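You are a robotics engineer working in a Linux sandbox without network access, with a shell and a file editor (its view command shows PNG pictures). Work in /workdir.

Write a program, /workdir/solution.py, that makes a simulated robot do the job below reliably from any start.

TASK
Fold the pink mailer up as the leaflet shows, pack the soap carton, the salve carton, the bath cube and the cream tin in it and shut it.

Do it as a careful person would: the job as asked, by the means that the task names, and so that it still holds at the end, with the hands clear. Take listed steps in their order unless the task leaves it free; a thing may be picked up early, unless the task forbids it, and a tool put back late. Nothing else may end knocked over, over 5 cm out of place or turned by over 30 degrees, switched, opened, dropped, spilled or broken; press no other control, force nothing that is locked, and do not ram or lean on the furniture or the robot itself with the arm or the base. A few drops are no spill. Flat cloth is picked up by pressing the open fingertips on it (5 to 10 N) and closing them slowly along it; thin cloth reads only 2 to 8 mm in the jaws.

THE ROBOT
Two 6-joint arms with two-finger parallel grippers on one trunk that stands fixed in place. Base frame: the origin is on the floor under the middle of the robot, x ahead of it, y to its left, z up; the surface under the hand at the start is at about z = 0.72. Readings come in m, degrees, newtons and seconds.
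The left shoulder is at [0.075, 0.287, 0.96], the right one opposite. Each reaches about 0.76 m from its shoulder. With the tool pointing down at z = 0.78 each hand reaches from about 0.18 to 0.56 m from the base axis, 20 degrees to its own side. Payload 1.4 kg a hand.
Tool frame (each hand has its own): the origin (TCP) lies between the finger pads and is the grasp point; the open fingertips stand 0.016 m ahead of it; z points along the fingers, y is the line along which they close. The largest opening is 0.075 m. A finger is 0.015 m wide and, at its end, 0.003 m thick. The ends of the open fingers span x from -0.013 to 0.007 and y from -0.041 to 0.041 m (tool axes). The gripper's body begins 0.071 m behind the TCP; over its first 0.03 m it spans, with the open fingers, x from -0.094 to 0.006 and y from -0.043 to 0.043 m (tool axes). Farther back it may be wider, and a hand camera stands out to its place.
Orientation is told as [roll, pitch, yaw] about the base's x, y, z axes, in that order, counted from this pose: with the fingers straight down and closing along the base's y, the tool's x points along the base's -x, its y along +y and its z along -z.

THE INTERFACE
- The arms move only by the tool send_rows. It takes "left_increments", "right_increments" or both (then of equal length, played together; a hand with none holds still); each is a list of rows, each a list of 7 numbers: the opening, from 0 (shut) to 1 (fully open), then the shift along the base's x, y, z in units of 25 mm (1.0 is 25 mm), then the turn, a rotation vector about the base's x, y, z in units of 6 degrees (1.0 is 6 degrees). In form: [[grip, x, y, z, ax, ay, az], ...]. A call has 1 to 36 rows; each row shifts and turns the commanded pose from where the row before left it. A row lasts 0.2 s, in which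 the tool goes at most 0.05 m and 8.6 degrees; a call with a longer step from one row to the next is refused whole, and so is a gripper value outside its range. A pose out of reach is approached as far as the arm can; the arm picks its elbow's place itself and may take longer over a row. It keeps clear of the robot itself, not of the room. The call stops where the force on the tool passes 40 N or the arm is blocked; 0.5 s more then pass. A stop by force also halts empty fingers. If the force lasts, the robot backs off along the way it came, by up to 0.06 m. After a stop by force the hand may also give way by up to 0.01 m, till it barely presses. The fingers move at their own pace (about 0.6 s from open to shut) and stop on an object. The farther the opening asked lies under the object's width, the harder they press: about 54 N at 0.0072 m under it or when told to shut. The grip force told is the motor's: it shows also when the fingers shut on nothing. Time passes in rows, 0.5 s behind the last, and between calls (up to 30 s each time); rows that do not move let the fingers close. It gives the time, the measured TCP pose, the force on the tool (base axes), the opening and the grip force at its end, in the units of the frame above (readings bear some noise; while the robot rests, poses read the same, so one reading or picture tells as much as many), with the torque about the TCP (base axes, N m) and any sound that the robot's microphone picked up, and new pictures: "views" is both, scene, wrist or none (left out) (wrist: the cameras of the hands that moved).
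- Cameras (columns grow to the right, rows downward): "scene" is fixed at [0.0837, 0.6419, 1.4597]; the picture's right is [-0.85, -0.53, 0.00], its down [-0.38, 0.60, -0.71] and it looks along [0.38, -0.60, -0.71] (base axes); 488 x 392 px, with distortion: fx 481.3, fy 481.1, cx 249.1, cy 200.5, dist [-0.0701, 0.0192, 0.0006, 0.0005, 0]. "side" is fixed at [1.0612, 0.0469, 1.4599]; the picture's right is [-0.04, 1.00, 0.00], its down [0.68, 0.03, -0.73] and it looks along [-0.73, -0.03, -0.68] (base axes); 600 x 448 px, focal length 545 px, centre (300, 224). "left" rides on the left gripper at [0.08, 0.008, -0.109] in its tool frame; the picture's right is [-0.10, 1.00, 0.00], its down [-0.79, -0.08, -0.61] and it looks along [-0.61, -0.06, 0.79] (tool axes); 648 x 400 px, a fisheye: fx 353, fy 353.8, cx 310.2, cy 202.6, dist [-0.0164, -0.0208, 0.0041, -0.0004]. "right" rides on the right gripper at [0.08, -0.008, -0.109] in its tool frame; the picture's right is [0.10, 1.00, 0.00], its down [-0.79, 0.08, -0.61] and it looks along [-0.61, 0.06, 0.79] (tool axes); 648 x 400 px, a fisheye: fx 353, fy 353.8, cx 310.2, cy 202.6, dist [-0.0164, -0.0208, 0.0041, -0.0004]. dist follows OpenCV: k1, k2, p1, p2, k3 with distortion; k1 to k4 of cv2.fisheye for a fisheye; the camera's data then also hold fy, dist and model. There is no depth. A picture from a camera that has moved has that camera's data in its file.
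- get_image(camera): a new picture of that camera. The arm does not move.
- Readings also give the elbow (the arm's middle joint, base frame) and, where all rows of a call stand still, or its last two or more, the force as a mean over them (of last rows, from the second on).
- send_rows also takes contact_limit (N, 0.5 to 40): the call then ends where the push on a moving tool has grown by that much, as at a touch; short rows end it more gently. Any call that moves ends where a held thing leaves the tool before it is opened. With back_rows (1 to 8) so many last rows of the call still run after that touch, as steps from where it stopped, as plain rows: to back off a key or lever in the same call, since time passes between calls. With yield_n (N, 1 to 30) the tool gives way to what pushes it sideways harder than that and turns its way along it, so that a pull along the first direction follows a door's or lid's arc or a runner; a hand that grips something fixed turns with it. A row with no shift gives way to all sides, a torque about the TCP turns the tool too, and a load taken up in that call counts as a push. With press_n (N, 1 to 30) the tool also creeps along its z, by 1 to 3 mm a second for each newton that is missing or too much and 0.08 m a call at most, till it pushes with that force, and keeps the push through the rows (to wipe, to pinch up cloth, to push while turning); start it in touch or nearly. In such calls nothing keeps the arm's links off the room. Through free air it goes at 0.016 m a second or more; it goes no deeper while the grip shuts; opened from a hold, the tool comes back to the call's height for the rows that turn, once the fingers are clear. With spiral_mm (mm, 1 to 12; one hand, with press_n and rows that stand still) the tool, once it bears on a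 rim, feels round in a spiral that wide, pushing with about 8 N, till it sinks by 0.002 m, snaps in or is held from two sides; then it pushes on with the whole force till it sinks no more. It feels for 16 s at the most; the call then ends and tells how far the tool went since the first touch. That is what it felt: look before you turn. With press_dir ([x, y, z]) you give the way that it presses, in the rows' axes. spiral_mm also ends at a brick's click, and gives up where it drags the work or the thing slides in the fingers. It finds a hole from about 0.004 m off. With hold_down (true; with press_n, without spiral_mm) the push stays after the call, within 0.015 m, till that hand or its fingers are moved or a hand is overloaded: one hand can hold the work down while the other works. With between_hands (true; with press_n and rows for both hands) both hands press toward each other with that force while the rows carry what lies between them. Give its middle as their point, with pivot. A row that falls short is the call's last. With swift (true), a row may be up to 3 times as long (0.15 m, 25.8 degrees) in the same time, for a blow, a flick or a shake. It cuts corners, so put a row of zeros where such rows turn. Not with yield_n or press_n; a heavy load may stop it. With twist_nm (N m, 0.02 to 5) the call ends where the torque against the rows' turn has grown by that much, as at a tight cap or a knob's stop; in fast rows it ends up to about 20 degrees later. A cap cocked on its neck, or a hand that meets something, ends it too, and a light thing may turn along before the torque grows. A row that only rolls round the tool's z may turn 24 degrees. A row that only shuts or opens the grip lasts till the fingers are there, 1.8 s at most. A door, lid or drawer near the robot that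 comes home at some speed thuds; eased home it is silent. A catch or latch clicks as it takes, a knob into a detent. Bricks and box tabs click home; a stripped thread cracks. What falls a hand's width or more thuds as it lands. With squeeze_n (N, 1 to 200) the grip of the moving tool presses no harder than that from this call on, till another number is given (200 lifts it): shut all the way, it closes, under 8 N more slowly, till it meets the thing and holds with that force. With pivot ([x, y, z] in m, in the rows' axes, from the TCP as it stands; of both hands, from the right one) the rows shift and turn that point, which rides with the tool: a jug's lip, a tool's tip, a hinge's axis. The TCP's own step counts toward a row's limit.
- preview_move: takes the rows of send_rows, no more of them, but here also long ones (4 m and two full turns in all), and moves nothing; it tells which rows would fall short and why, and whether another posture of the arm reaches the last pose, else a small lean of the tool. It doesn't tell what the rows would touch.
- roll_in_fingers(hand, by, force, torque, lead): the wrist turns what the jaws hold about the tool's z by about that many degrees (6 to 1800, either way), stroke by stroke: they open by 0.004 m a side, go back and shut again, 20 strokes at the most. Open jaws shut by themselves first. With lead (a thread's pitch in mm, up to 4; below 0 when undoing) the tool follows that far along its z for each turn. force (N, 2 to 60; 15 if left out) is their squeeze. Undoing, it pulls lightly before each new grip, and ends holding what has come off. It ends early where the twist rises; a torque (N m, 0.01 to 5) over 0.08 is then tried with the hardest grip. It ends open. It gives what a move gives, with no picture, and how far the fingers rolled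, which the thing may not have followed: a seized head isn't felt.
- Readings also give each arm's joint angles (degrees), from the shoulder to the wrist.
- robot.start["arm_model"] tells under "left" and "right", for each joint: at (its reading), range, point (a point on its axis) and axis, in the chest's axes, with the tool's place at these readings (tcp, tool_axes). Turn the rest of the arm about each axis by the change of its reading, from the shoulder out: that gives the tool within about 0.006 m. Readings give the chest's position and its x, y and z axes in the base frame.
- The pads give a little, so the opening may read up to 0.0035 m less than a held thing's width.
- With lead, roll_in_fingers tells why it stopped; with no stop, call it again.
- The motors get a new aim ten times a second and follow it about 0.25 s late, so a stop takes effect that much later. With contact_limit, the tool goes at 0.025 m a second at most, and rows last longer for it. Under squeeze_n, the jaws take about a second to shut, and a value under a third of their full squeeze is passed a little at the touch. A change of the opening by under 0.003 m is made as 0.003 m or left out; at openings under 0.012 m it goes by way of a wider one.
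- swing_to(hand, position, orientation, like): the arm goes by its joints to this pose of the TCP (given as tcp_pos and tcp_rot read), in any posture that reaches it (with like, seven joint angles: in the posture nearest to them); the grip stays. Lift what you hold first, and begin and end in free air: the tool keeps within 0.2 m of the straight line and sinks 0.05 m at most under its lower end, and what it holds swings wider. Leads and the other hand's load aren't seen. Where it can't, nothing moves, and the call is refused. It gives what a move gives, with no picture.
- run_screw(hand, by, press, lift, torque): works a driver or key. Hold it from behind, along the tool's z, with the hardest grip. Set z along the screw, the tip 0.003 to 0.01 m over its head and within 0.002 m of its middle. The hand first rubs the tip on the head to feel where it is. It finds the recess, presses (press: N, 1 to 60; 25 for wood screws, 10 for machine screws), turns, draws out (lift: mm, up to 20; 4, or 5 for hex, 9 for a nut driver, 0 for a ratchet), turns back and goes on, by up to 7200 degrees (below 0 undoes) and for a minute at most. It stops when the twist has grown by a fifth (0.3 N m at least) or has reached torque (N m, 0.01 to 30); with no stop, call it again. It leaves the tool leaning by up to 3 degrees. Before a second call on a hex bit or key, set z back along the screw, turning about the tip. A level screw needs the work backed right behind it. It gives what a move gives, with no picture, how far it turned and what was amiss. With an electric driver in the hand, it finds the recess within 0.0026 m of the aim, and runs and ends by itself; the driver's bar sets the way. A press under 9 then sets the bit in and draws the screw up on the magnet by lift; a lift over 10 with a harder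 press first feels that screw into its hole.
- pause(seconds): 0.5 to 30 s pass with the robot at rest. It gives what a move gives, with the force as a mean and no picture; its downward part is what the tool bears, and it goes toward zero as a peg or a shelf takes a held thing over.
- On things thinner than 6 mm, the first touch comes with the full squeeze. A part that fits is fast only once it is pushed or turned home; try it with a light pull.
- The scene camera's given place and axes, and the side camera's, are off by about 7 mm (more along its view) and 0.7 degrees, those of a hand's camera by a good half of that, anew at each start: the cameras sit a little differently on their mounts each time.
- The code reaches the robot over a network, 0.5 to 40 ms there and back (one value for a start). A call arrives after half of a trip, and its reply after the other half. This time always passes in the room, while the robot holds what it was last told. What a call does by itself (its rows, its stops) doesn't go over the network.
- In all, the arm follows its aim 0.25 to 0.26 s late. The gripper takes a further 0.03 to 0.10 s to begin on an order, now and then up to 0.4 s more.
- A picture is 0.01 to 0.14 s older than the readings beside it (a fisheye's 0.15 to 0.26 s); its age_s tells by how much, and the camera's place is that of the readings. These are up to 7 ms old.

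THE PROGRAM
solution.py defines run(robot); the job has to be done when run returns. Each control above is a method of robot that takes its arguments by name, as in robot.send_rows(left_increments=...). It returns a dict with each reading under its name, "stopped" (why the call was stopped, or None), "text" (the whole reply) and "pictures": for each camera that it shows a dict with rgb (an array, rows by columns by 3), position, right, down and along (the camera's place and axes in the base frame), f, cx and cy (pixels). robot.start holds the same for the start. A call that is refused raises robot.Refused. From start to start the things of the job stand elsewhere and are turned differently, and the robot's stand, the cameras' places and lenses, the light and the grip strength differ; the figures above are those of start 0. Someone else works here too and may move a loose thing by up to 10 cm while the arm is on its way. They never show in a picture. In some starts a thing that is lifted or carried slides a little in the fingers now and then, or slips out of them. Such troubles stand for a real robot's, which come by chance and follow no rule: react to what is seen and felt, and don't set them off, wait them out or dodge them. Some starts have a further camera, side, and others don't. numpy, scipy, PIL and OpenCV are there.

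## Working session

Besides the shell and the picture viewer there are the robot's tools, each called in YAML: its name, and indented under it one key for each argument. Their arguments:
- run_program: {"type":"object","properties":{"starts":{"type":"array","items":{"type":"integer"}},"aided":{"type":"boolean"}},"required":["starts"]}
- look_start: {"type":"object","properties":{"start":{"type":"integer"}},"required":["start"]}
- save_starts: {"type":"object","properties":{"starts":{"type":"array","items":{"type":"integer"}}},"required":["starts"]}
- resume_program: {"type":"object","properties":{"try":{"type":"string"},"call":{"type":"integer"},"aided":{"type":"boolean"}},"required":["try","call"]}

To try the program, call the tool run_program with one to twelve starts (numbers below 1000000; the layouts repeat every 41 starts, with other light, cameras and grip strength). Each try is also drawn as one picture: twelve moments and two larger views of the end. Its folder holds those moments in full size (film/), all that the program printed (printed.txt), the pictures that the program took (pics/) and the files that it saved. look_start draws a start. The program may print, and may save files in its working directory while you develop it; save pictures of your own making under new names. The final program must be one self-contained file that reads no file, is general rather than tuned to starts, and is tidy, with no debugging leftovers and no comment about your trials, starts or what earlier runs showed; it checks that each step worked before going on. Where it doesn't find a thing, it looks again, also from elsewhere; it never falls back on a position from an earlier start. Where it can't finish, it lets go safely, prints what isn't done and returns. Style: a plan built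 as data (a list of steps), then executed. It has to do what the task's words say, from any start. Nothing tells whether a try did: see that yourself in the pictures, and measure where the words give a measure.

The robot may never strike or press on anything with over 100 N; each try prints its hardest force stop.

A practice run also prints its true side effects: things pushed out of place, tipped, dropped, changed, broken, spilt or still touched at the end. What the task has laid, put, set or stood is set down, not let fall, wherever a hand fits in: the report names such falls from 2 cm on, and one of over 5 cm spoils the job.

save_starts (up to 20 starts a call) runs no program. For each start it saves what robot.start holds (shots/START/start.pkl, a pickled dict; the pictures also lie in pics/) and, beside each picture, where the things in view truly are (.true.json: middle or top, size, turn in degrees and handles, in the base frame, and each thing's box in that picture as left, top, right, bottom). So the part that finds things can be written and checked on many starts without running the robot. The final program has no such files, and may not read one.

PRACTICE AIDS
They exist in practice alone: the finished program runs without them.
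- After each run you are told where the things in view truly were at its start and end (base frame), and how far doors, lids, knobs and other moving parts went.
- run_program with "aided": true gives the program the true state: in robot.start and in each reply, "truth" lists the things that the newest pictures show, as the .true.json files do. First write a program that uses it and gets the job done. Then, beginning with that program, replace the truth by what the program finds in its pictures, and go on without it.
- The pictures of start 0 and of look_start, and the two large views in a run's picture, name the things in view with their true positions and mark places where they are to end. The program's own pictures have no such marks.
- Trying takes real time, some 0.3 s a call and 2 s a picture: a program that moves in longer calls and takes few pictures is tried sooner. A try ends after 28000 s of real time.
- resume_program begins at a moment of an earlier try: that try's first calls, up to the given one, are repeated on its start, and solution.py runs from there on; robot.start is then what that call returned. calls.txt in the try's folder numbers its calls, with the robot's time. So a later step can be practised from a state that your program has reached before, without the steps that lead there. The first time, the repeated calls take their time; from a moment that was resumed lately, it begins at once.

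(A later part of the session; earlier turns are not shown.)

```bash
cd /workdir; cat dev/folds.py
```

```text
from job import *

# ---------------------------------------------------------------- folding the tray


def finger(opening):
    """The end of one finger, in the hand's frame; with a negative opening, of the other."""
    return 0, opening / 2, 0


def push(force, rotation, tip):
    """Force and torque about the hand's middle for a push with one of its points."""
    return np.r_[force, np.cross(rotation @ np.asarray(tip, float), force) / 1000]


def panel(name, angles):
    return BLANK.poses(angles)[name]


def hold_down(side, x, y, rotation, force):
    side.approach(at((x, y, 28), rotation), 0)
    side.go(at((x, y, 3), rotation), load(0, 0, -force), speed=8)


def lift_off(side, x=0, z=30):
    side.go(load(), moved(side.here, x=x, z=z))


def prise_up(side, edge, y, span, roll):
    """Lifts a flat flap: one finger pins the card behind its crease while the other grips its edge and rolls it up."""
    anchor, level = (edge - span, y, CARD), math.degrees(CARD / span)

    def stand(lean, pin, toe):
        rotation = tilted(0, lean)
        return (at(anchor, rotation, finger(span)), None,
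                push(-pin * Z, rotation, finger(span)) + push(-toe * Z, rotation, finger(-span)))

    start = stand(level, 0, 0)[0]
    side.approach(moved(start, z=30), min(OPEN, span + 13), confirm=True)
    side.go(moved(start, z=8), start, stand(level, 4, 4), speed=6, wait=1)
    side.go(jaws(span), wait=3)
    side.go(stand(level, 22, 5), wait=1)
    side.go(jaws(span - 8), wait=4, squeeze_n=10)
    side.go(stand(level, 22, 2.5), stand(level, 22, 0),
            *(stand(-angle, 22, -min(2, angle / 2.5)) for angle in (0, 2, 5, *np.linspace(9, roll, 4))), wait=2)
    top, _, pin = stand(-roll, 17.6, 0)
    side.go((None, min(OPEN, span + 14), pin), (moved(top, x=4), None, ()),
            at(np.add(anchor, (4, 0, 45)), tilted(), finger(span)), squeeze_n=200)


# For each wall: the hand's slant on the ear, how far along it and at what angle it is taken, where and how the other
# hand holds the blank meanwhile, and the crank's way as (wall's angle, ear's angle, upward push).
CRANKS = {
    'back': (28, 32, 66, (60, 0, tilted(0, 25, 0), 10),
             ((15, 55, 1), (30, 48, 1), (60, 28, 0), (90, 0, -1), (110, -15, -3), (125, -24, -4), (140, -30, -5))),
    'front': (43, 24, 60, (55, -15, tilted(90, 25, -10), 8),
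              ((30, 42, 0), (60, 30, 0), (75, 15, 0), (90, -8, -1), (105, -25, -3), (120, -30, -4), (142, -36, -5))),
}


def raise_wall(side, wall):
    """Takes the wall by its ear and cranks it well past upright, so that it stands when it springs back."""
    slant, along, taken, holder, way = CRANKS[wall]
    s, ear, rest, fork = (1 if wall == 'back' else -1), wall + ' ear', side.angle(wall), 36

    def on_ear(bend, fold, slant=slant, along=along, height=41, opening=0, lag=0):
        rotation = turn(-Y * lag) @ turn(Z * s * slant) @ tilted(0, 90)
        return panel('right ' + ear, {wall: bend, 'right ' + ear: fold}) @ at(
            (95 + along, s * (54 + height), 0 if opening else CARD / 2), rotation, finger(-opening))

    def under(x, y, z):
        return panel(wall, {wall: rest}) @ at((x, s * y, z), turn(Z * s * 10) @ tilted(0, 52), finger(-fork))

    if side.angle(ear) < 10 and rest < 8:
        prise_up(side, 145, s * 76, 64, 29)
        side.expect({ear: 15})
    side.approach(under(160, 88, 14), fork, confirm=True)
    hold_down(side.other, *holder)
    side.go(under(150, 87, 5.5), under(135, 85, 5.5), speed=6)
    side.go(*(on_ear(rest, fold, slant * share, 38, 36, fork, lag) for fold, lag, share in
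              ((30, 15, 0.45), (45, 10, 0.7), (taken, 4, 1))), on_ear(rest, taken, opening=fork), speed=6)
    side.go(*((on_ear(rest, taken, opening=fork * share), fork * share) for share in (0.75, 0.5, 0.25, 0)), wait=3)
    side.expect({ear: taken})
    side.job.require(side.hand.width > 1.2, f'the {ear} is not in the fingers')
    lift_off(side.other, x=10, z=20)
    side.job.stand_back(side.other.hand)
    way = [(on_ear(bend, fold), None, (0, 0, force)) for bend, fold, force in way if bend > rest + 10]
    side.go(*way, speed=6)
    side.job.pause(6)
    side.go(*way[-2:-4:-1], (way[-4][0], None, ()), speed=8)
    side.go(jaws(24), jaws(24), drawn_back(side.here, 50), speed=10)
    side.expect({wall: 70, ear: -3})


# The way of the shut fingers behind each ear: its angle; how far along it, up it and off it they are; their lean.
SWEEPS = {
    'back': ((0, 66, 28, 20, 0, 55, -5), (0, 35, 28, 20, 0, 55, -5), (25, 33, 26, 13, 0, 50, -20),
             (50, 35, 22, 6, 0, 45, -27), (90, 41, 17, 4, 0, 32, -38), (125, 42, 16, 5, 0, 25, -42),
             (160, 42, 16, 5, 0, 10, -45)),
    'front': ((0, 66, 26, 22, -45, 32, -20), (0, 34, 26, 22, -45, 32, -20), (45, 38, 22, 6, -30, 36, -25),
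              (90, 42, 16, 4, -10, 38, -20), (125, 42, 16, 6, 0, 35, -15), (160, 42, 16, 7, 0, 28, -6)),
}


def fold_ears(side):
    """Sweeps both ears of one side far in, so that they spring back to a right angle."""
    hold_down(side.other, 140, 0, tilted(60, 20, -10), 14)
    for wall, sweep in SWEEPS.items():
        s, ear, way = (1 if wall == 'back' else -1), wall + ' ear', []
        if wall == 'front' or side.angle(ear) < 40:
            for fold, along, height, off, *lean in sweep:
                pose = panel('right ' + ear, {wall: side.angle(wall), 'right ' + ear: fold})
                way.append((at(carry(pose, (95 + along, s * (54 + height), -off)), tilted(*lean)), 0,
                            pose[:3, 2] * 0.8 * (fold > 30)))
            side.approach(way[0][0], 0, confirm=wall == 'back')
            side.go(*way[1:], speed=8, wait=1)
            side.go((way[-2][0], 0, ()), way[-3][0], moved(way[-3][0], x=25), moved(way[-3][0], x=50, z=25), speed=12)
            side.expect({ear: 82})
    lift_off(side.other)


def start_side_wall(side):
    prise_up(side, 222.3, -26, 58.5, 35)
    side.expect({'top': 2, 'inner': 14})


def on_inner(outer, top, inner, along, y=0, off=0):
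    """The inner wall's pose for these angles, and a point on its outer face."""
    pose = panel('right inner', {'right outer': outer, 'right top': top, 'right inner': inner})
    return pose, carry(pose, (163 + along, y, -off))


def clasp(side, confirm=False):
    """Takes hold of a finished side wall."""
    rotation = tilted(0, 0, -28)
    side.approach(at((95, -32, 80), rotation), 30, confirm)
    side.go(at((95, -12, 40), rotation), (at((95, -12, 39), rotation), 0), wait=3, speed=10, squeeze_n=20)
    side.go(load(0, 0, -12))


def unclasp(side):
    side.go(load(), (moved(side.here, z=1), 30), moved(side.here, y=-22, z=43), squeeze_n=200, speed=12)


def stand_up_side(side):
    """Gets a finger under the side's end and swings the side upright; it springs back about half way."""
    fork = 36

    def under(point, out, back):
        return at(point, tilted(0, out, back), finger(-fork))

    def behind(outer, bend, out, back, along=44, off=0):
        return under(on_inner(outer, bend, bend, along, 0, off)[1], out, back)

    side.approach(under((235, 0, 14), 50, -8), fork, confirm=True)
    if side.other.angle('outer') < 80:
        hold_down(side.other, 55, 0, tilted(20, 15, -24), 14)
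    side.go(under((225, 0, 5), 50, -8), under((212, 0, 5), 50, -8), speed=6)
    side.go(behind(6, 10, 50, -8), behind(25, 11, 50, -10), behind(50, 10, 45, -15), behind(75, 10, 40, -20),
            behind(90, 14, 35, -25), speed=8)
    side.go(behind(70, 10, 35, -25), behind(40, 9, 45, -15), behind(40, 9, 45, -15, 75, 10), speed=10)
    side.expect({'outer': 42, 'top': 1, 'inner': 16})


def clamped(outer, top, force=0, along=4):
    """The waypoint with the fingers on both faces of the inner wall, their ends that far from the top crease."""
    pose = panel('right top', {'right outer': outer, 'right top': top})
    grip = at((156.3 + along, -34, CARD / 2), turn(Y * 90) @ tilted(0, 0, -30))
    return pose @ grip, None, turn(-Y * outer) @ Z * force


def crease_top(side):
    """Clamps the inner crease flat and bends the stiffer top crease alone, past a right angle."""
    rest, bend = side.angle('outer'), side.angle('top') + side.angle('inner') / 2
    side.approach(clamped(rest, bend, along=76)[0], 50)
    side.go(clamped(rest, bend, along=14), speed=10)
    side.go(clamped(rest, bend), speed=4, wait=1)
    side.go(jaws(0), wait=5, squeeze_n=200)
    side.job.require(1.2 < side.hand.width < 4.5, 'the side is not in the fingers')
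    side.go(clamped(40, 45, -2.5), clamped(18, 85, -4), clamped(4, 111, -4.5), speed=6)
    side.job.pause(4)
    side.go(clamped(20, 88, -1), clamped(48, 58, 1.5), speed=6)
    side.go((clamped(38, 60)[0], 30, ()), clamped(30, 62, along=76), speed=8)
    side.expect({'outer': 24, 'top': 55, 'inner': 12})


FLANK, SLOPE = (-22, 0, -18), tilted(-90, 44, 0)


def bear_on_ears(side):
    """Holds the mailer down with the flanks of the open fingers on this side's ears."""
    side.approach(at((99, 0, 78), SLOPE, FLANK), 74, confirm=True)
    side.go(at((99, 0, 60), SLOPE, FLANK), (None, None, push(-13 * Z, SLOPE, FLANK)), speed=6, wait=1)


def gather(side):
    """Presses the ears down between the fingers, which draws the front and the back wall upright."""
    side.go((at((98, -1, 56), SLOPE, FLANK), 48), (at((97, -3, 49), SLOPE, FLANK), 22), speed=1.2, wait=1)
    side.expect({'front': 89, 'back': 90})


PALM = (6, 0, -80)


def raked(out):
    """A hand that leans far along a side wall, and by that much out over it."""
    return turn(Y * out) @ tilted(0, 0, -47)


def astride(x, z, out=0):
    """The hand's pose across a side wall."""
    return at((x, 26, z), raked(out))


def on_wall(outer, top, inner, along, out, force, off=0):
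    """The waypoint with one fingertip on the inner wall and the other behind the outer wall, at these angles."""
    point, across = on_inner(outer, top, inner, along, 26, off)[1], turn(Y * out) @ X
    face = panel('right outer', {'right outer': outer})
    opening = min(44, (point - face[:3, 3]) @ face[:3, 2] / max(0.1, -across @ face[:3, 2]))
    return at(point, raked(out), finger(opening)), opening, force


def push_up_side(side):
    """Pushes the outer wall upright from behind; it springs back about half way."""
    def behind(outer, off=3, along=47):
        return at(carry(panel('right outer', {'right outer': outer}), (98.3 + along, -10, -off)),
                  tilted(0, 60 - outer / 3, -20))

    rest = max(15, side.angle('outer'))
    side.approach(behind(rest, 7, 85), 0)
    side.go(behind(rest, 6), *((behind(outer), 0, turn(-Y * outer) @ Z * 2) for outer in (rest + 15, 70, 94)), speed=6, wait=3)
    side.go((behind(70), 0, ()), behind(40, 6), behind(40, 6, 85), speed=10)
    side.expect({'outer': 50})


def lean_in(side):
    """Brings the side nearly upright, so that it has passed the lid's wing."""
    rest, top, inner = map(side.angle, ('outer', 'top', 'inner'))
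    side.approach(*on_wall(rest, top, inner, 18, 42, (), off=16)[:2])
    side.go(on_wall(rest + 2, top + 2, inner, 18, 42, ()), on_wall(76, top + 12, inner + 4, 22, 40, (-1.5, 0, -1)), speed=5)


def roll_in(side):
    """Leads the inner wall over the ears and down between the front and the back wall."""
    side.go(on_wall(89, 82, 25, 24, 30, (-1, 0, -3)), on_wall(89, 90, 42, 30, 12, (-1.5, 0, -2.5)), speed=4)
    side.job.require(side.actual[2, 3] < 52, 'the inner wall does not go down')
    side.expect({'top': 60, 'inner': 35})


def squeeze(side):
    """Slides down on both faces of the double wall and squeezes it shut."""
    side.go((astride(83, 27, 2), 36, (-1.5, 0, -2)), (astride(84, 16, -4), 34), speed=4, wait=1)
    side.go((astride(90, 16, -4), 22, (-1.5, 0, -1)), (astride(95, 16, 5), 0, (-1, 0, 0)), wait=4, speed=2, squeeze_n=200)
    for _ in range(3):
        if side.hand.width > 11.5:
            side.go(*(astride(95, 16, out) for out in (10, -4, 10, 3)), wait=1, speed=3)
    side.job.require(6 < side.hand.width < 11.5, 'the side wall does not close')


def press_tabs(side, clicks):
    """Bears on the fold with the palm while one fingertip keeps the inner wall's tabs over their slots, till they click."""
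    def bearing(z, down, outward, opening=13):
        rotation, tip = raked(-3), finger(opening)
        force = push((-1.7 - outward / 5, 0, -down), rotation, PALM) + push(outward * X, rotation, tip)
        return at((face, 26, z), rotation, tip), opening, force

    for down, outward in ((22, 7), (25, 9), (27, 7), (27, 11)):
        face = side.actual[0, 3] - 4.5
        side.go(bearing(16, 0, outward), wait=3, speed=4)
        side.go(bearing(12, 6, outward), bearing(11, down, outward), speed=2, wait=3)
        if side.job.body.clicks >= clicks + 2 or outward > 10:
            break
        side.go(bearing(16, 0, 4), (astride(face + 4.5, 16), 0, ()), speed=4, wait=3)
    side.job.require(side.job.body.clicks > clicks, 'the tabs do not click')
    side.expect({'outer': 90, 'top': 90, 'inner': 90})
    side.go(bearing(11, 22, 2, 16), wait=2)
    side.go(bearing(11, 2, 1, 16), (astride(face + 4.5, 16), 26, ()), speed=3)
    side.go(moved(astride(face + 4.5, 80), y=-25), speed=10)


def fold_side(side):
    """Makes one double side wall, while the other hand keeps the tray square and in its place."""
    job, other, second = side.job, side.other, side.other.angle('outer') > 80
    if side.angle('outer') < 20 and side.angle('top') + side.angle('inner') < 8:
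        start_side_wall(side)
    if side.angle('top') > 30:
        job.survey({side.crease('outer'): 90, side.crease('inner'): 110})
    if second:
        clasp(other, confirm=True)
    if side.angle('top') < 30:
        stand_up_side(side)
        job.look([side.hand], {side.crease('outer'): 90})
        job.require(side.angle('outer') > 22, 'the side has not come up')
        crease_top(side)
        push_up_side(side)
        if not second:
            lift_off(other, z=70)
    elif side.angle('outer') < 44:
        push_up_side(side)
    clicks = job.body.clicks
    if not second:
        bear_on_ears(other)
    if side.angle('outer') > 75:
        side.approach(moved(astride(88, 80), y=-25), 36)
    else:
        lean_in(side)
        roll_in(side)
    if not second:
        gather(other)
    squeeze(side)
    press_tabs(side, clicks)
    if second:
        unclasp(other)
    else:
        lift_off(other, x=10, z=35)


# ---------------------------------------------------------------- shutting the lid
# With the back wall upright, the lid's frame is the mailer's, turned about the lid's crease.


def lid_at(angle):
    return about((0, 54, 59.05), X * angle)


def on_wing(x, y, z=108, lid=0, out=72):
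    return lid_at(lid) @ at((x, y, z), tilted(90, out, 0))


def hold_lid(side):
    """Pinches the lid across its flat wing."""
    lid = side.angle('lid')
    side.approach(on_wing(155, 54, 112, lid, 68), 34, confirm=True)
    side.go(on_wing(66, 54, 94, lid, 68), speed=10)
    side.go((on_wing(65, 54, 94, lid, 68), 0), wait=4, squeeze_n=40)
    side.job.require(side.hand.width > 1.2, 'the lid is not in the fingers')


def fold_wing(side):
    """Sweeps the wing round with one finger and pinches it flat on the lid; the hand keeps holding both."""
    lid, opening = side.angle('lid'), 42
    swing = [(38, 18)] + [(39 * math.cos(a) + 4 * math.sin(a), 4 * math.cos(a) - 39 * math.sin(a))
                          for a in np.radians([15, 35, 60, 85, 105, 122])]
    way = [lid_at(lid) @ at((87 + x, 54 + y, 112), tilted(90, 72, 0), finger(opening)) for x, y in swing]
    side.approach(moved(way[0], x=22), opening)
    side.go(way[0])
    side.track(way[1:])
    side.go((on_wing(66, 51, lid=lid), 0, ()), speed=3, wait=4, squeeze_n=40)
    side.expect({'wing': 172})
    side.job.require(side.hand.width > 3.5, 'the wing is not folded')


def release_wing(side, lid):
    side.go((on_wing(72, 44, lid=lid), 28, ()), (on_wing(88, 42, lid=lid), 36), on_wing(130, 42, lid=lid),
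            speed=5, squeeze_n=200)
    side.expect({'wing': 100})


def wedge(lid, tuck, back, along, x):
    """Pose and opening with the front finger on the tuck and the rear one on the lid."""
    front, rear = math.radians(180 - tuck - lid + back), math.radians(lid - back)
    opening = along * math.cos(front) * (math.tan(rear) + math.tan(front)) + 3
    point = carry(panel('tuck', {'back': 90, 'lid': lid, 'tuck': tuck}), (x, 216.2 + along, 0))
    return at(point, tilted(90, 0, -back), finger(opening)), opening


def on_lid(lid, back, off, opening=72):
    """Pose and opening with the rear finger on the lid, that far from its end."""
    return at(carry(lid_at(lid), (30, 55.35, 163.5 - off)), tilted(90, 0, -back), finger(-opening)), opening


def fold_tuck(side, lid):
    """Sweeps the tuck down onto the wings and keeps it there between the fingers."""
    swing = [(40, 15)] + [(r * math.cos(a) + 3 * math.sin(a), 3 * math.cos(a) - r * math.sin(a))
                          for r, a in zip((41, 41, 41, 39, 35), np.radians([15, 35, 60, 85, 105]))]
    way = [lid_at(lid) @ at((35, 54 + y, 163.5 + z), tilted(90, 0, 3 - z / 8), finger(44)) for z, y in swing]
    side.approach(moved(way[0], z=22), 44)
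    side.go(way[0])
    side.track(way[1:])
    side.go((*wedge(lid, 118, 10, 28, 35), (0, 0, -5)), speed=4, wait=1)
    side.expect({'tuck': 116})


def shut_lid(side):
    """Folds the wings and the tuck, leads the tuck in behind the front wall and presses the lid down."""
    job, other, rest = side.job, side.other, side.angle('lid')
    hold_lid(other)
    fold_wing(side)
    grip = other.here
    other.go((grip, 34, ()), drawn_back(grip, 25), moved(drawn_back(grip, 25), x=70, z=15), speed=10, wait=1, squeeze_n=200)
    job.look([other.hand])
    fold_wing(other)
    release_wing(side, rest)
    other.go(on_wing(66, 51, lid=max(17, rest)), speed=5, wait=1)
    side.expect({'lid': max(15, rest)})
    job.look([side.hand], {'lid': 60})
    fold_tuck(side, side.angle('lid'))
    release_wing(other, side.angle('lid'))
    other.go(moved(other.here, x=50, z=20))
    side.go((*wedge(max(28, rest), 120, 16, 28, 35), (0, -1, -5)), speed=6)
    side.expect({'lid': max(28, rest)})
    rotation = tilted(0, 54, 5)
    other.approach(at((45, 78, 42), rotation), 0)
    other.go(at((14, 70, 32), rotation), at((12, 62, 32), rotation), speed=6)
    for lid, back, force in ((45, 25, (0, 1.5, -4.5)), (58, 30, (0, 3, -3.5)), (64, 33, (0, 3.5, -3)), (70, 36, (0, 3.5, -3))):
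        side.go((*wedge(lid, 122, back, 30, 30), force), speed=5)
    for pose, force in ((on_lid(72, 25, 26, 50), 3), (on_lid(76, 15, 24), 4), (on_lid(84, 12, 24), 5), (on_lid(90, 10, 24), 12)):
        side.go((*pose, (0, 0, -force)), speed=4, wait=1)
    job.pause(8)
    side.go(load(), on_lid(60, 10, 24)[0], speed=4)
    other.go(at((20, 72, 34), rotation), at((45, 78, 42), rotation), speed=8)
    side.expect({'lid': 90, 'tuck': 88})
```

```bash
cd /workdir; cat dev/body.py dev/job.py
```

```text
from kin import *
from scipy.spatial import cKDTree
from scipy.spatial.distance import cdist

# ---------------------------------------------------------------- moving the hands
# Poses are those of the point between the fingers' ends, with the tool's axes, in
# the world: the base's frame, raised to the table.

HANDS = ('left', 'right')
TABLE = frame(origin=(0, 0, 720))
TIPS = frame(origin=(0, 0, 15.5))
OPEN = 75.0
TRUNK = np.array([155.0, 131.0])
STIFFNESS = np.array([78.0, 78.0, 78.0, 10.0, 10.0, 10.0])
FRICTION = np.array([0.25, 0.76, 0.28, 0.15, 0.34, 0.35])


FINGER = np.array([(0, -6, 6, 2.5), (15, -19, 7, 5), (35, -37, 8, 10), (50, -53, 9, 17), (63, -84, 10, 28)], float)


class Trouble(Exception):
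    """A step did not go as planned."""


def block(*spans, step=14.0):
    """Points on the faces of a box."""
    axes = [np.linspace(a, b, math.ceil((b - a) / step) + 1) for a, b in spans]
    grid = np.stack(np.meshgrid(*axes), -1).reshape(-1, 3)
    return grid[np.any([(grid[:, i] == a) | (grid[:, i] == b) for i, (a, b) in enumerate(spans)], 0)]


def finger_points(opening):
    points = []
    for depth in (0, 7, 15, 25, 35, 43, 50, 57, 63):
        low, high, thick = (np.interp(depth, FINGER[:, 0], FINGER[:, i]) for i in (1, 2, 3))
        for x in np.linspace(low, high, 3 + depth // 15):
            points += [(x, s * (opening / 2 + y), -depth) for s in (1, -1) for y in (0, thick)]
    return np.array(points)


@functools.lru_cache(maxsize=None)
def hand_shape(opening, side):
    """Balls (x, y, z, radius) that stand for the gripper, in the frame of its tips."""
    wide = 30 + opening / 2
    points = np.concatenate([finger_points(opening), block((-94, 10), (-wide, wide), (-80, -68), step=20),
                             block((-94, 6), (-43, 43), (-102, -80), step=20)])
    balls = [(-44, 0, -depth, 31) for depth in (120, 140, 160, 185)] + [(-80, 0, -112, 18), (86, -8 * side, -138, 19)]
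    balls += [(x, -8 * side, -138, 7) for x in range(-10, 70, 10)]
    return np.concatenate([np.c_[points, np.zeros(len(points))], balls])


def gap(first, second):
    return (cdist(first[:, :3], second[:, :3]) - first[:, 3:] - second[:, 3]).min()


def trunk_gap(shape):
    """What is left of the room that the robot keeps between an arm and its own trunk."""
    beyond = shape[:, [0, 2]] - TRUNK
    return (np.linalg.norm(np.maximum(beyond, 0), axis=1) + np.minimum(beyond.max(1), 0) - shape[:, 3]).min() - 12


class Hand:
    """One arm with what is known of its errors, and what it was last told."""

    empty_at, aim_is_sure = 1.2, True

    def __init__(self, name, start):
        self.name = name
        self.side = 1 if name == 'right' else -1
        self.arm = Arm(start['arm_model'][name], np.array(start['chest position']))
        self.mount = inverse(tool_pose(start, name) @ TIPS) @ camera_pose(start['pictures'][name])
        self.way = np.zeros(6)
        self.force = np.zeros(6)
        self.set_errors(np.zeros(18))
        self.read(start)
        self.aim = tool_pose(start, name)
        self.goal, self.opening = self.pose, min(OPEN, self.width)
        self.wanted = self.joints

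    def set_errors(self, errors):
        """Offsets of the joints, of the camera on the hand and of the arm's foot: six numbers each."""
        self.errors = errors
        self.offsets = errors[:6] * [0, 1, 1, 1, 1, 1]
        foot = frame(origin=self.arm.points[0])
        self.base = inverse(TABLE) @ foot @ nudge(errors[12:]) @ inverse(foot)
        self.camera = self.mount @ nudge(errors[6:12])

    def read(self, reply):
        self.joints = self.arm.joints(tool_pose(reply, self.name))
        self.width = 1000 * reply[self.name + '_grip_width']
        self.felt = np.array(reply[self.name + '_contact_force'])

    def pose_at(self, joints):
        return self.base @ self.arm.chain(joints + self.offsets)[0] @ TIPS

    @property
    def pose(self):
        return self.pose_at(self.joints)

    @property
    def grip(self):
        return min(1.0, max(0.0, float(self.opening) / OPEN))

    def joints_for(self, pose):
        joints = self.arm.joints(inverse(self.base) @ pose @ inverse(TIPS))
        return None if joints is None else joints - self.offsets

    def margin(self, pose):
        return self.arm.margin(self.joints_for(pose))

    def shape(self, pose, opening):
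        """Balls that stand for the hand and its arm, in the world."""
        hand = hand_shape(2 * round(float(opening) / 2), self.side)
        tool, points, axes = self.arm.chain(self.joints_for(pose) + self.offsets)
        _, shoulder, elbow, wrist, yoke, _ = carry(self.base, points)
        centre = carry(self.base @ tool, self.arm.centre)
        links = [np.c_[np.linspace(shoulder, elbow, 8), np.full(8, 36)], np.c_[np.linspace(elbow, wrist, 9), np.full(9, 36)],
                 [(*wrist, 45), (*(centre + 65 * unit(yoke - centre)), 37), (*(wrist + centre) / 2, 36)]]
        return np.concatenate([np.c_[carry(pose, hand[:, :3]), hand[:, 3]], *links])

    def levers(self, joints):
        """The joints' torques for a unit push of the tips along, and a unit twist about, each of the world's axes."""
        tool, points, axes = self.arm.chain(joints)
        return np.c_[np.cross(axes, (tool @ TIPS)[:3, 3] - points) / 1000, axes]

    def lacking(self):
        """The further push at the tips that would make up for the joints' lag."""
        give = np.degrees(self.levers(self.joints)[:, :3] / STIFFNESS[:, None])
        return np.linalg.solve(give.T @ give + 0.004 * np.eye(3), give.T @ (self.wanted - self.joints))

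    def aim_for(self, pose, opening, force):
        """What to tell the arm to bring the tips to a pose and push there: led ahead by the joints' friction and give."""
        joints = self.joints_for(pose)
        self.way = np.clip(self.way + (joints - self.wanted) / 0.03, -1, 1)
        lead = FRICTION * self.way + np.degrees(self.levers(joints) @ force / STIFFNESS)
        self.wanted, self.goal, self.opening, self.force = joints, pose, opening, force
        return self.arm.chain(joints + lead)[0], self.grip

    def step_to(self, aim):
        """The shift and turn to a new aim, in the units of a row."""
        step = np.r_[(aim - self.aim)[:3, 3] / 25, turn_of(aim[:3, :3] @ self.aim[:3, :3].T) / 6]
        self.aim = aim
        return step


class Body:
    """Both hands."""

    def __init__(self, robot):
        self.robot = robot
        self.hands = {name: Hand(name, robot.start) for name in HANDS}
        self.left, self.right = self.hands.values()
        self.reply, self.clicks, self.draw = robot.start, 0, np.random.default_rng(0)

    def lay_out(self, paths, speed):
        """Cuts paths of (pose, opening, force) into steps of one row, the same number for each hand."""
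        steps = {hand: [(hand.goal, hand.opening, hand.force)] for hand in paths}
        for index in range(max(map(len, paths.values()))):
            legs, count = {}, 1
            for hand, path in paths.items():
                begin = steps[hand][-1]
                point = path[index] if index < len(path) else begin
                point = point if isinstance(point, tuple) else (point,)
                end = tuple(old if new is None else np.asarray(new, float)
                            for old, new in zip(begin, point + (None, None)))
                far = np.linalg.norm((end[0] - begin[0])[:3, 3]) / speed
                round_ = np.linalg.norm(turn_of(end[0][:3, :3] @ begin[0][:3, :3].T)) / min(8.0, 2 + speed / 4)
                count = max(count, math.ceil(max(far, round_, np.linalg.norm((end[2] - begin[2]) * [1, 1, 1, 5, 5, 5]) / 4)))
                legs[hand] = begin, end
            for hand, (begin, end) in legs.items():
                for share in np.arange(1, count + 1) / count:
                    steps[hand].append((blend(begin[0], end[0], share), begin[1] + share * (end[1] - begin[1]),
                                        begin[2] + share * (end[2] - begin[2])))
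        return {hand: list_[1:] for hand, list_ in steps.items()}

    def check(self, steps):
        """Raises where a hand would not reach, or the arms would meet."""
        for hand, list_ in steps.items():
            for pose, opening, _ in list_:
                if hand.margin(pose) < 1 or trunk_gap(hand.shape(pose, opening)) < 0:
                    raise Trouble(f'the {hand.name} hand cannot reach {pose[:3, 3].round()}')
        shapes = {hand: hand.shape(hand.goal, hand.opening) for hand in self.hands.values()}
        least = min(8.0, gap(*shapes.values()) - 1)
        for index in range(len(next(iter(steps.values())))):
            shapes.update({hand: hand.shape(*list_[index][:2]) for hand, list_ in steps.items()})
            if gap(*shapes.values()) < least:
                raise Trouble('the arms would meet')

    def move(self, paths, speed=30.0, wait=0, **options):
        steps = self.lay_out(paths, speed)
        self.check(steps)
        aims = [{hand: hand.aim_for(*step) for hand, step in zip(steps, together)} for together in zip(*steps.values())]
        aims += aims[-1:] * wait
        idle = {hand: (hand.aim, hand.grip) for hand in self.hands.values() if hand not in paths}
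        for _ in range(6):
            aims = self.play(aims, options)
            if not aims:
                return
            if idle:
                self.play([idle], {})
        raise Trouble('the fingers keep catching on something')

    def play(self, aims, options):
        """Sends the aims as rows. Gives those that are left if the fingers' loss of a passing touch has stopped them."""
        rows = []
        for index, together in enumerate(aims):
            new = {hand: (grip, hand.step_to(aim)) for hand, (aim, grip) in together.items()}
            parts = math.ceil(max(max(np.linalg.norm(step[:3]) / 1.95, np.linalg.norm(step[3:]) / 1.4, 1e-9)
                                  for _, step in new.values()))
            rows += [(index, {hand: [grip, *(step / parts).tolist()] for hand, (grip, step) in new.items()})] * parts
        for first in range(0, len(rows), 36):
            call, before = rows[first:first + 36], self.reply
            reply = self.robot.send_rows(views='none', **options,
                                         **{hand.name + '_increments': [row[hand] for _, row in call] for hand in aims[0]})
            self.take(reply)
            if reply['stopped'] or any('out of reach' in key for key in reply):
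                halted = list(self.hands.values() if reply['stopped'] else aims[0])
                for hand in halted:
                    hand.aim, hand.aim_is_sure = tool_pose(reply if hand in aims[0] else before, hand.name), False
                lost = re.search(r'row (\d+).*held thing left', str(reply['stopped']))
                index = call[min(int(lost[1]), len(call)) - 1][0] if lost else None
                if lost and all(grip > 0 or hand.width > hand.empty_at for hand, (_, grip) in aims[index].items()):
                    return aims[index:]
                for hand in halted:
                    hand.goal, hand.wanted, hand.force = hand.pose, hand.joints, np.zeros(6)
                raise Trouble(f'a move was stopped: {reply["stopped"] or "out of reach"}')
        return []

    def renew_aim(self, hand):
        """Rows count from the robot's own aim, which a stop leaves a little uncertain; a swing on the spot sets it anew."""
        angles = Rotation.from_matrix(hand.aim[:3, :3] @ DOWN).as_euler('xyz', degrees=True)
        with contextlib.suppress(self.robot.Refused):
            self.take(self.robot.swing_to(hand=hand.name, position=(hand.aim[:3, 3] / 1000).tolist(),
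                                          orientation=angles.tolist(), like=list(self.reply[hand.name + '_joint angles'])))
            hand.aim_is_sure = True

    def route(self, hand, poses):
        """Poses along a way through these, on which the joints turn evenly; None where one is out of reach."""
        if min(map(hand.margin, poses)) < 1:
            return None
        way = []
        for a, b in zip(poses, poses[1:]):
            first, last = hand.joints_for(a), hand.joints_for(b)
            count = math.ceil(max(np.linalg.norm((b - a)[:3, 3]) / 30, np.abs(last - first).max() / 6, 1e-9))
            way += [hand.pose_at(first + share * (last - first)) for share in np.arange(1, count + 1) / count] + [b]
        return way

    def room(self, hand, pose, opening, things):
        """How far the hand and its arm keep from the things, the table, the trunk and the other arm."""
        shape = hand.shape(pose, opening)
        other = self.left if hand is self.right else self.right
        near = things.query(shape[:, :3], distance_upper_bound=100)[0]
        return min((near - shape[:, 3]).min(), (shape[:, 2] - shape[:, 3]).min(), trunk_gap(shape), pose[0, 3] - TRUNK[0] - 15,
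                   gap(shape, other.shape(other.goal, other.opening)) - 6)

    def find_way(self, hand, pose, opening, points):
        """A clear way to a pose: straight, over the top, or round by poses drawn at random."""
        def raised(base, height, aside=0):
            return frame(base[:3, :3], [base[0, 3], base[1, 3] - hand.side * aside, max(height, base[2, 3])])

        def detours():
            yield []
            for aside in (0, 60, 120):
                for height in (70, 110, 150, 200):
                    yield [raised(here, height, aside), raised(pose, height, aside)]
            for _ in range(150):
                yield [frame(turn(draw.normal(0, 12, 3)) @ end[:3, :3], end[:3, 3] + draw.normal([-30, -40 * hand.side, 60], 45))
                       for end in (here, pose)]

        if hand.margin(pose) < 1:
            raise Trouble(f'the {hand.name} hand cannot reach {pose[:3, 3].round()}')
        here, things, draw = hand.goal, cKDTree(points), self.draw
        ends = [(end, self.room(hand, end, opening, things) - 1.5) for end in (here, pose)]
        for between in detours():
            way = self.route(hand, [here, *between, pose])
            if way and all(self.room(hand, step, opening, things) >= min(
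                    18, *(room + np.linalg.norm((step - end)[:3, 3]) / 8 for end, room in ends))
                    for step in way[len(way) // 2::4] + way):
                return way
        raise Trouble(f'no clear way for the {hand.name} hand to {pose[:3, 3].round()}')

    def take(self, reply):
        self.reply = reply
        self.clicks += str(reply.get('heard')).count('click')
        for hand in self.hands.values():
            hand.read(reply)
from calib import *

# ---------------------------------------------------------------- the job's state, and looking at it


def tilted(yaw=0, out=0, back=0):
    """A hand that points down with its camera toward -y, turned by yaw, its top then leant toward +x and +y."""
    return turn([-back, out, 0]) @ turn(Z * (90 + yaw)) @ DOWN


def at(point, rotation, tip=(0, 0, 0)):
    """The hand's pose that brings one of its own points to a point."""
< truncated lines 299-355 >
...ing, speed=40.0, wait=0, but=None, held=None):
        way = self.body.find_way(hand, pose, held or opening, self.obstacles(but))
        self.move({hand: [(step, opening, np.zeros(6)) for step in way]}, speed=speed, wait=wait)

    def view(self, camera):
        picture = self.robot.get_image(camera=camera)['pictures'][camera]
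        hand = self.body.hands.get(camera)
        balls = np.concatenate([arm.shape(arm.pose, arm.width) for arm in self.body.hands.values() if arm is not hand])
        balls = balls[(balls[:, 3] > 0) | (np.arange(len(balls)) % 5 == 0)]
        if hand:
            doubt = np.array([1.2, 0.3]) * (1 + np.linalg.norm(hand.force[:3]) / 4) if self.calibrated else (30, 5)
            view = View(picture, hand.pose @ hand.camera, doubt, balls, hand)
        else:
            view = View(picture, self.fixed[camera], (0.7, 0.1) if self.calibrated else (7, 0.7), balls)
        view.screen = self.mailer
        return view

    def views(self, hands):
        return [self.view(camera) for camera in (*(hand.name for hand in hands), *self.fixed)]

    def watch_pose(self, hand):
        """A pose beside the mailer, clear of its lid's swing, from which the hand's camera sees much of it."""
        picture, centre = self.robot.start['pictures'][hand.name], self.mailer.pose[:3, 3]
        options = []
        for heading, far, height, lean in itertools.product((55, 70, 85, 100), (200, 240), (130, 170), (15, 25, 35)):
            swing = turn(Z * hand.side * heading)
            pose = frame(swing @ turn(-Y * lean) @ DOWN, centre + swing @ [-far, 0, height])
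            if hand.margin(pose) > 8:
                column, row = project(picture, pose @ hand.camera, self.mailer.points[::10]).T
                seen = np.mean((row > 0) & (row < 200) & (column > 0) & (column < 648))
                options.append((seen - far / 2000 + self.body.draw.normal(0, 0.01), pose))
        things = cKDTree(np.r_[self.obstacles(), carry(self.mailer.pose, LID_ROOM)])
        for _, pose in sorted(options, key=lambda option: -option[0]):
            if self.body.room(hand, pose, 0, things) > 22:
                return pose
        raise Trouble(f'there is no place for the {hand.name} hand to watch from')

    def stand_back(self, *hands):
        """Brings the hands to where they watch the mailer."""
        for hand in hands:
            then = self.watching.get(hand.name)
            if then is None or offset(then, self.mailer.pose, 200) > 20:
                self.travel(hand, self.watch_pose(hand), 0, wait=1)
                self.watching[hand.name] = self.mailer.pose
            if not hand.aim_is_sure:
                self.body.renew_aim(hand)

    def look(self, hands, loose=None):
        """Finds the mailer anew; loose has the greatest angles of unknown creases. Gives how far it was off, and the views."""
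        views, before, loose = self.views(hands), self.mailer, loose or {}
        found = follow(before, views, loose)[0]
        right, wrong = agreement(found, views)
        creeping = [crease for crease in ('front', 'back', 'lid') if before.angles[crease] > 8]
        self.mailer = before.changed(found.pose, {crease: found.angles[crease] for crease in (*loose, *creeping)})
        self.require(right > 4 * wrong + 2000, 'the mailer is not seen well')
        return offset(found.pose, before.pose), views

    def survey(self, loose=None):
        hands = list(self.body.hands.values())
        self.stand_back(*hands)
        return self.look(hands, loose)[1]

    def on_mat(self, margin=0):
        x, y = GROUND[..., 0], GROUND[..., 1]
        return (x > self.near + margin) & (x < self.far - margin) & (y > self.right + margin) & (y < self.left - margin)

    def find_item(self, name, views, allowed):
        return find_item(name, FORMS[name] if name in self.fallen else FORMS[name][:1], views, allowed & self.on_mat(-40))

    def find_items(self, views, names):
        """Looks for these items all over the table; gives the names of those that do not show."""
        found = {name: self.find_item(name, views, True) for name in names}
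        self.items.update({name: item for name, item in found.items() if item})
        return [name for name, item in found.items() if not item]

    def view_tray(self, hand, x):
        """A view down into the tray, between the open fingers."""
        self.travel(hand, self.mailer.pose @ at((x, -52, 100), tilted(0, 0, -4)), OPEN, wait=1)
        return self.view(hand.name)

    def seek_items(self, names):
        """Looks for these items in the tray and from above either side of the table, till all are found."""
        hands, views = list(self.body.hands.values()), []
        self.stand_back(*hands)
        for hand in hands if self.mailer.angles['left top'] > 60 else ():
            with contextlib.suppress(Trouble):
                views.append(self.view_tray(hand, 35 * hand.side))
                self.stand_back(hand)
        for aside, ahead in ((300, 360), (420, 430), (220, 450), (380, 280)):
            for hand in hands:
                with contextlib.suppress(Trouble):
                    self.travel(hand, frame(turn(-Y * 10) @ DOWN, (ahead, -hand.side * aside, 150)), OPEN, wait=1)
                    views.append(self.view(hand.name))
            missing = self.find_items(views + self.views([]), names)
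            if not missing:
                return
        raise Trouble(f'the {" and the ".join(missing)} cannot be found')

    def calibration_poses(self, hand):
        """Poses of many kinds from which the hand's camera sees a good part of the flat blank."""
        picture, centre = self.robot.start['pictures'][hand.name], self.mailer.pose[:3, 3]
        things, draw = cKDTree(self.obstacles()), self.body.draw
        for _ in range(4000):
            rotation = turn([hand.side * draw.uniform(-15, 55), draw.uniform(-35, 15), 0]) @ turn(
                Z * hand.side * draw.uniform(-70, 110)) @ DOWN
            pose = frame(rotation, centre + draw.uniform([-120, -50, 65], [100, 200, 170]) * [1, -hand.side, 1])
            if hand.margin(pose) > 8 and pose[0, 3] < centre[0] + 100:
                column, row = project(picture, pose @ hand.camera, carry(self.mailer.pose, BLANK.rim)).T
                seen = (row > 0) & (row < 240) & (column > 0) & (column < 648)
                if seen.mean() > 0.5 and np.ptp(BLANK.rim[seen, 0]) > 300 and self.body.room(hand, pose, OPEN, things) > 55:
                    yield pose

    def get_bearings(self):
        """Finds the blank, works out the errors of arms and cameras from pictures of it, and maps the table."""
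        hands, stiff = list(self.body.hands.values()), np.r_[30, 30, 10, np.full(len(BLANK.creases), 0.01)]
        self.calibrated = False
        views = self.views(hands)
        self.mailer = fit(search(Thing('mailer', BLANK, np.eye(4)), views, range(-180, 180, 5)), views, stiff, WIDE)[0]
        self.far = self.mailer.pose[0, 3] + 290
        shots = []

        def note(view, camera):
            located = locate_camera(view, self.mailer)
            if located:
                shots.append((camera, view, view.hand.joints if view.hand else view.pose, *located))

        for view, camera in zip(views, (*HANDS, *self.fixed)):
            note(view, camera)
        for hand, other in (hands, hands[::-1]):
            self.stand_back(other)
            for pose in itertools.islice(self.calibration_poses(hand), 22):
                if sum(shot[0] == hand.name for shot in shots) < 11:
                    with contextlib.suppress(Trouble):
                        self.travel(hand, pose, OPEN, wait=1)
                        note(self.view(hand.name), hand.name)
        self.stand_back(*hands)
        for camera in (*HANDS, *self.fixed):
            note(self.view(camera), camera)
        self.require(all(sum(shot[0] == name for shot in shots) > 5 for name in HANDS), 'the blank is not seen well')
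        motion, miss = calibrate(hands, [(view.hand, *rest) for _, view, *rest in shots])
        for hand in hands:
            hand.goal = hand.pose_at(hand.wanted)
        self.mailer = self.mailer.changed(motion @ self.mailer.pose)
        self.require(miss < 1.2, 'the pictures of the blank do not agree')
        located = {}
        for camera, view, _, pose, _ in shots:
            view.pose, view.doubt = motion @ pose, (1.2, 0.3)
            located[camera] = view.pose
        self.fixed = {camera: located[camera] for camera in self.fixed if camera in located}
        self.calibrated = True
        views = [shot[1] for shot in shots]
        self.near, self.far, self.right, self.left = map_table(views, self.mailer)
        missing = self.find_items(views, GOODS)
        if missing:
            self.seek_items(missing)

    def let_go(self, first='right'):
        """One hand after the other takes its push off, opens and draws back from whatever it touches."""
        for hand in sorted(self.body.hands.values(), key=lambda hand: hand.name != first):
            if hand.name not in self.watching:
                opening = min(OPEN, hand.width + (0 if hand.width < 1.2 else 30 if hand.width < 20 else 10))
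                for point in ((hand.pose, None, np.zeros(6)), jaws(opening)):
                    with contextlib.suppress(Trouble):
                        self.move({hand: [point]}, wait=2, squeeze_n=200)
                for pose in (moved(drawn_back(hand.goal, 75), z=10), moved(hand.goal, z=75), drawn_back(hand.goal, 35)):
                    with contextlib.suppress(Trouble):
                        self.move({hand: [pose]}, speed=10, wait=1)
                        break


class Side:
    """One hand at its side of the mailer. Poses are given as for the right side and are mirrored for the left."""

    def __init__(self, job, name):
        self.job, self.name, self.hand = job, name, job.body.hands[name]
        self.mirror, self.mirror_tool = np.diag([self.hand.side, 1, 1, 1]), np.diag([1, self.hand.side, 1, 1])

    @property
    def other(self):
        return Side(self.job, HANDS[self.name == 'left'])

    @property
    def axes(self):
        return (self.job.mailer.pose @ self.mirror)[:3, :3]

    @property
    def here(self):
        return self.mirror @ inverse(self.job.mailer.pose) @ self.hand.goal @ self.mirror_tool

    @property
    def actual(self):
        return self.mirror @ inverse(self.job.mailer.pose) @ self.hand.pose @ self.mirror_tool

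    def world(self, pose):
        return self.job.mailer.pose @ self.mirror @ pose @ self.mirror_tool

    def crease(self, name):
        return name if name in BLANK.creases else f'{self.name} {name}'

    def angle(self, name):
        return self.job.mailer.angles[self.crease(name)]

    def expect(self, angles):
        self.job.mailer = self.job.mailer.changed(angles={self.crease(name): angle for name, angle in angles.items()})

    def go(self, *waypoints, **options):
        """Moves through waypoints: poses, or (pose, opening, push) with None for what stays."""
        path = []
        for point in waypoints:
            pose, opening, force = ((point if isinstance(point, tuple) else (point,)) + (None, None))[:3]
            if force is not None:
                force = (np.r_[force, np.zeros(6)][:6].reshape(2, 3) @ self.axes.T * [[1], [self.hand.side]]).ravel()
            path.append((None if pose is None else self.world(pose), opening, force))
        return self.job.move({self.hand: path}, **options)

    def approach(self, pose, opening, confirm=False):
        """Travels to a pose by a clear way. With confirm it then makes sure that the mailer is still in its place."""
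        self.job.travel(self.hand, self.world(pose), opening, wait=int(confirm))
        if confirm:
            before = self.job.mailer
            self.job.require(self.job.look([self.hand])[0] < 12, 'the mailer has moved')
            self.job.mailer = self.job.mailer.changed(blend(before.pose, self.job.mailer.pose, 0.5))

    def track(self, poses, most=9.0, within=5.0):
        """Goes from pose to pose and pushes as much harder as it takes to get there."""
        force = self.axes.T @ self.hand.force[:3]
        for pose in poses:
            for _ in range(3):
                self.go((pose, None, force), speed=7)
                force = force + 0.9 * self.axes.T @ self.hand.lacking()
                force *= min(1, most / (np.linalg.norm(force) + 1e-9))
                if np.linalg.norm((self.hand.pose - self.hand.goal)[:3, 3]) < within:
                    break


def thinned(points):
    return 10.0 * np.unique(np.round(points / 10), axis=0)


class Rehearsal(Job):
    """A stand-in for the job that only notes, in the mailer's frame, the poses that actions take and the room they need."""

    rehearsing = True

    def __init__(self, job):
        self.__dict__.update(job.__dict__)
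        self.body = copy.copy(job.body)
        self.body.hands = {name: copy.copy(hand) for name, hand in job.body.hands.items()}
        self.poses, self.room = [], np.zeros((0, 3))

    def move(self, paths, **options):
        room = [self.room, carry(inverse(self.mailer.pose), self.mailer.points)]
        for hand, path in paths.items():
            for pose, opening, _ in path:
                hand.width = hand.opening = hand.opening if opening is None else opening
                if pose is not None:
                    hand.goal, local = pose, inverse(self.mailer.pose) @ pose
                    self.poses.append((hand, local, hand.opening))
                    balls = hand_shape(2 * round(hand.opening / 2), hand.side)
                    room += [carry(local, balls[:, :3]) + np.outer(balls[:, 3], way) for way in (X, -X, Y, -Y, -Z)]
        self.room = thinned(np.concatenate(room))
        return {}

    def travel(self, hand, pose, opening, **options):
        self.move({hand: [(pose, opening, None)]})

    def look(self, hands, loose=None):
        return 0, []

    def skip(self, *_):
        pass

    require = stand_back = survey = pause = skip

    def slack(self, stance, floor=0.0):
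        """What is to spare, roughly in degrees, with the mailer at that pose; the count ends once it is under floor."""
        room = carry(stance, self.room)
        least = min((stance[0, 3] - self.near + 20) / 3, (self.far - (room[:, 0] - room[:, 2] / 5).max()) / 3)
        for index, (hand, local, opening) in enumerate(self.poses):
            pose = stance @ local
            least = min(least, hand.margin(pose), (pose[0, 3] - self.near + 42) / 3 if pose[2, 3] < 12 else 99)
            if least >= floor and pose[0, 3] < 420:
                least = min(least, trunk_gap(hand.shape(pose, opening)) / 1.5)
            if least < floor:
                self.poses.insert(0, self.poses.pop(index))
                break
        return least

    def footprint(self, stance):
        return carry(stance, self.room[self.room[:, 2] < 40])[:, :2]
```

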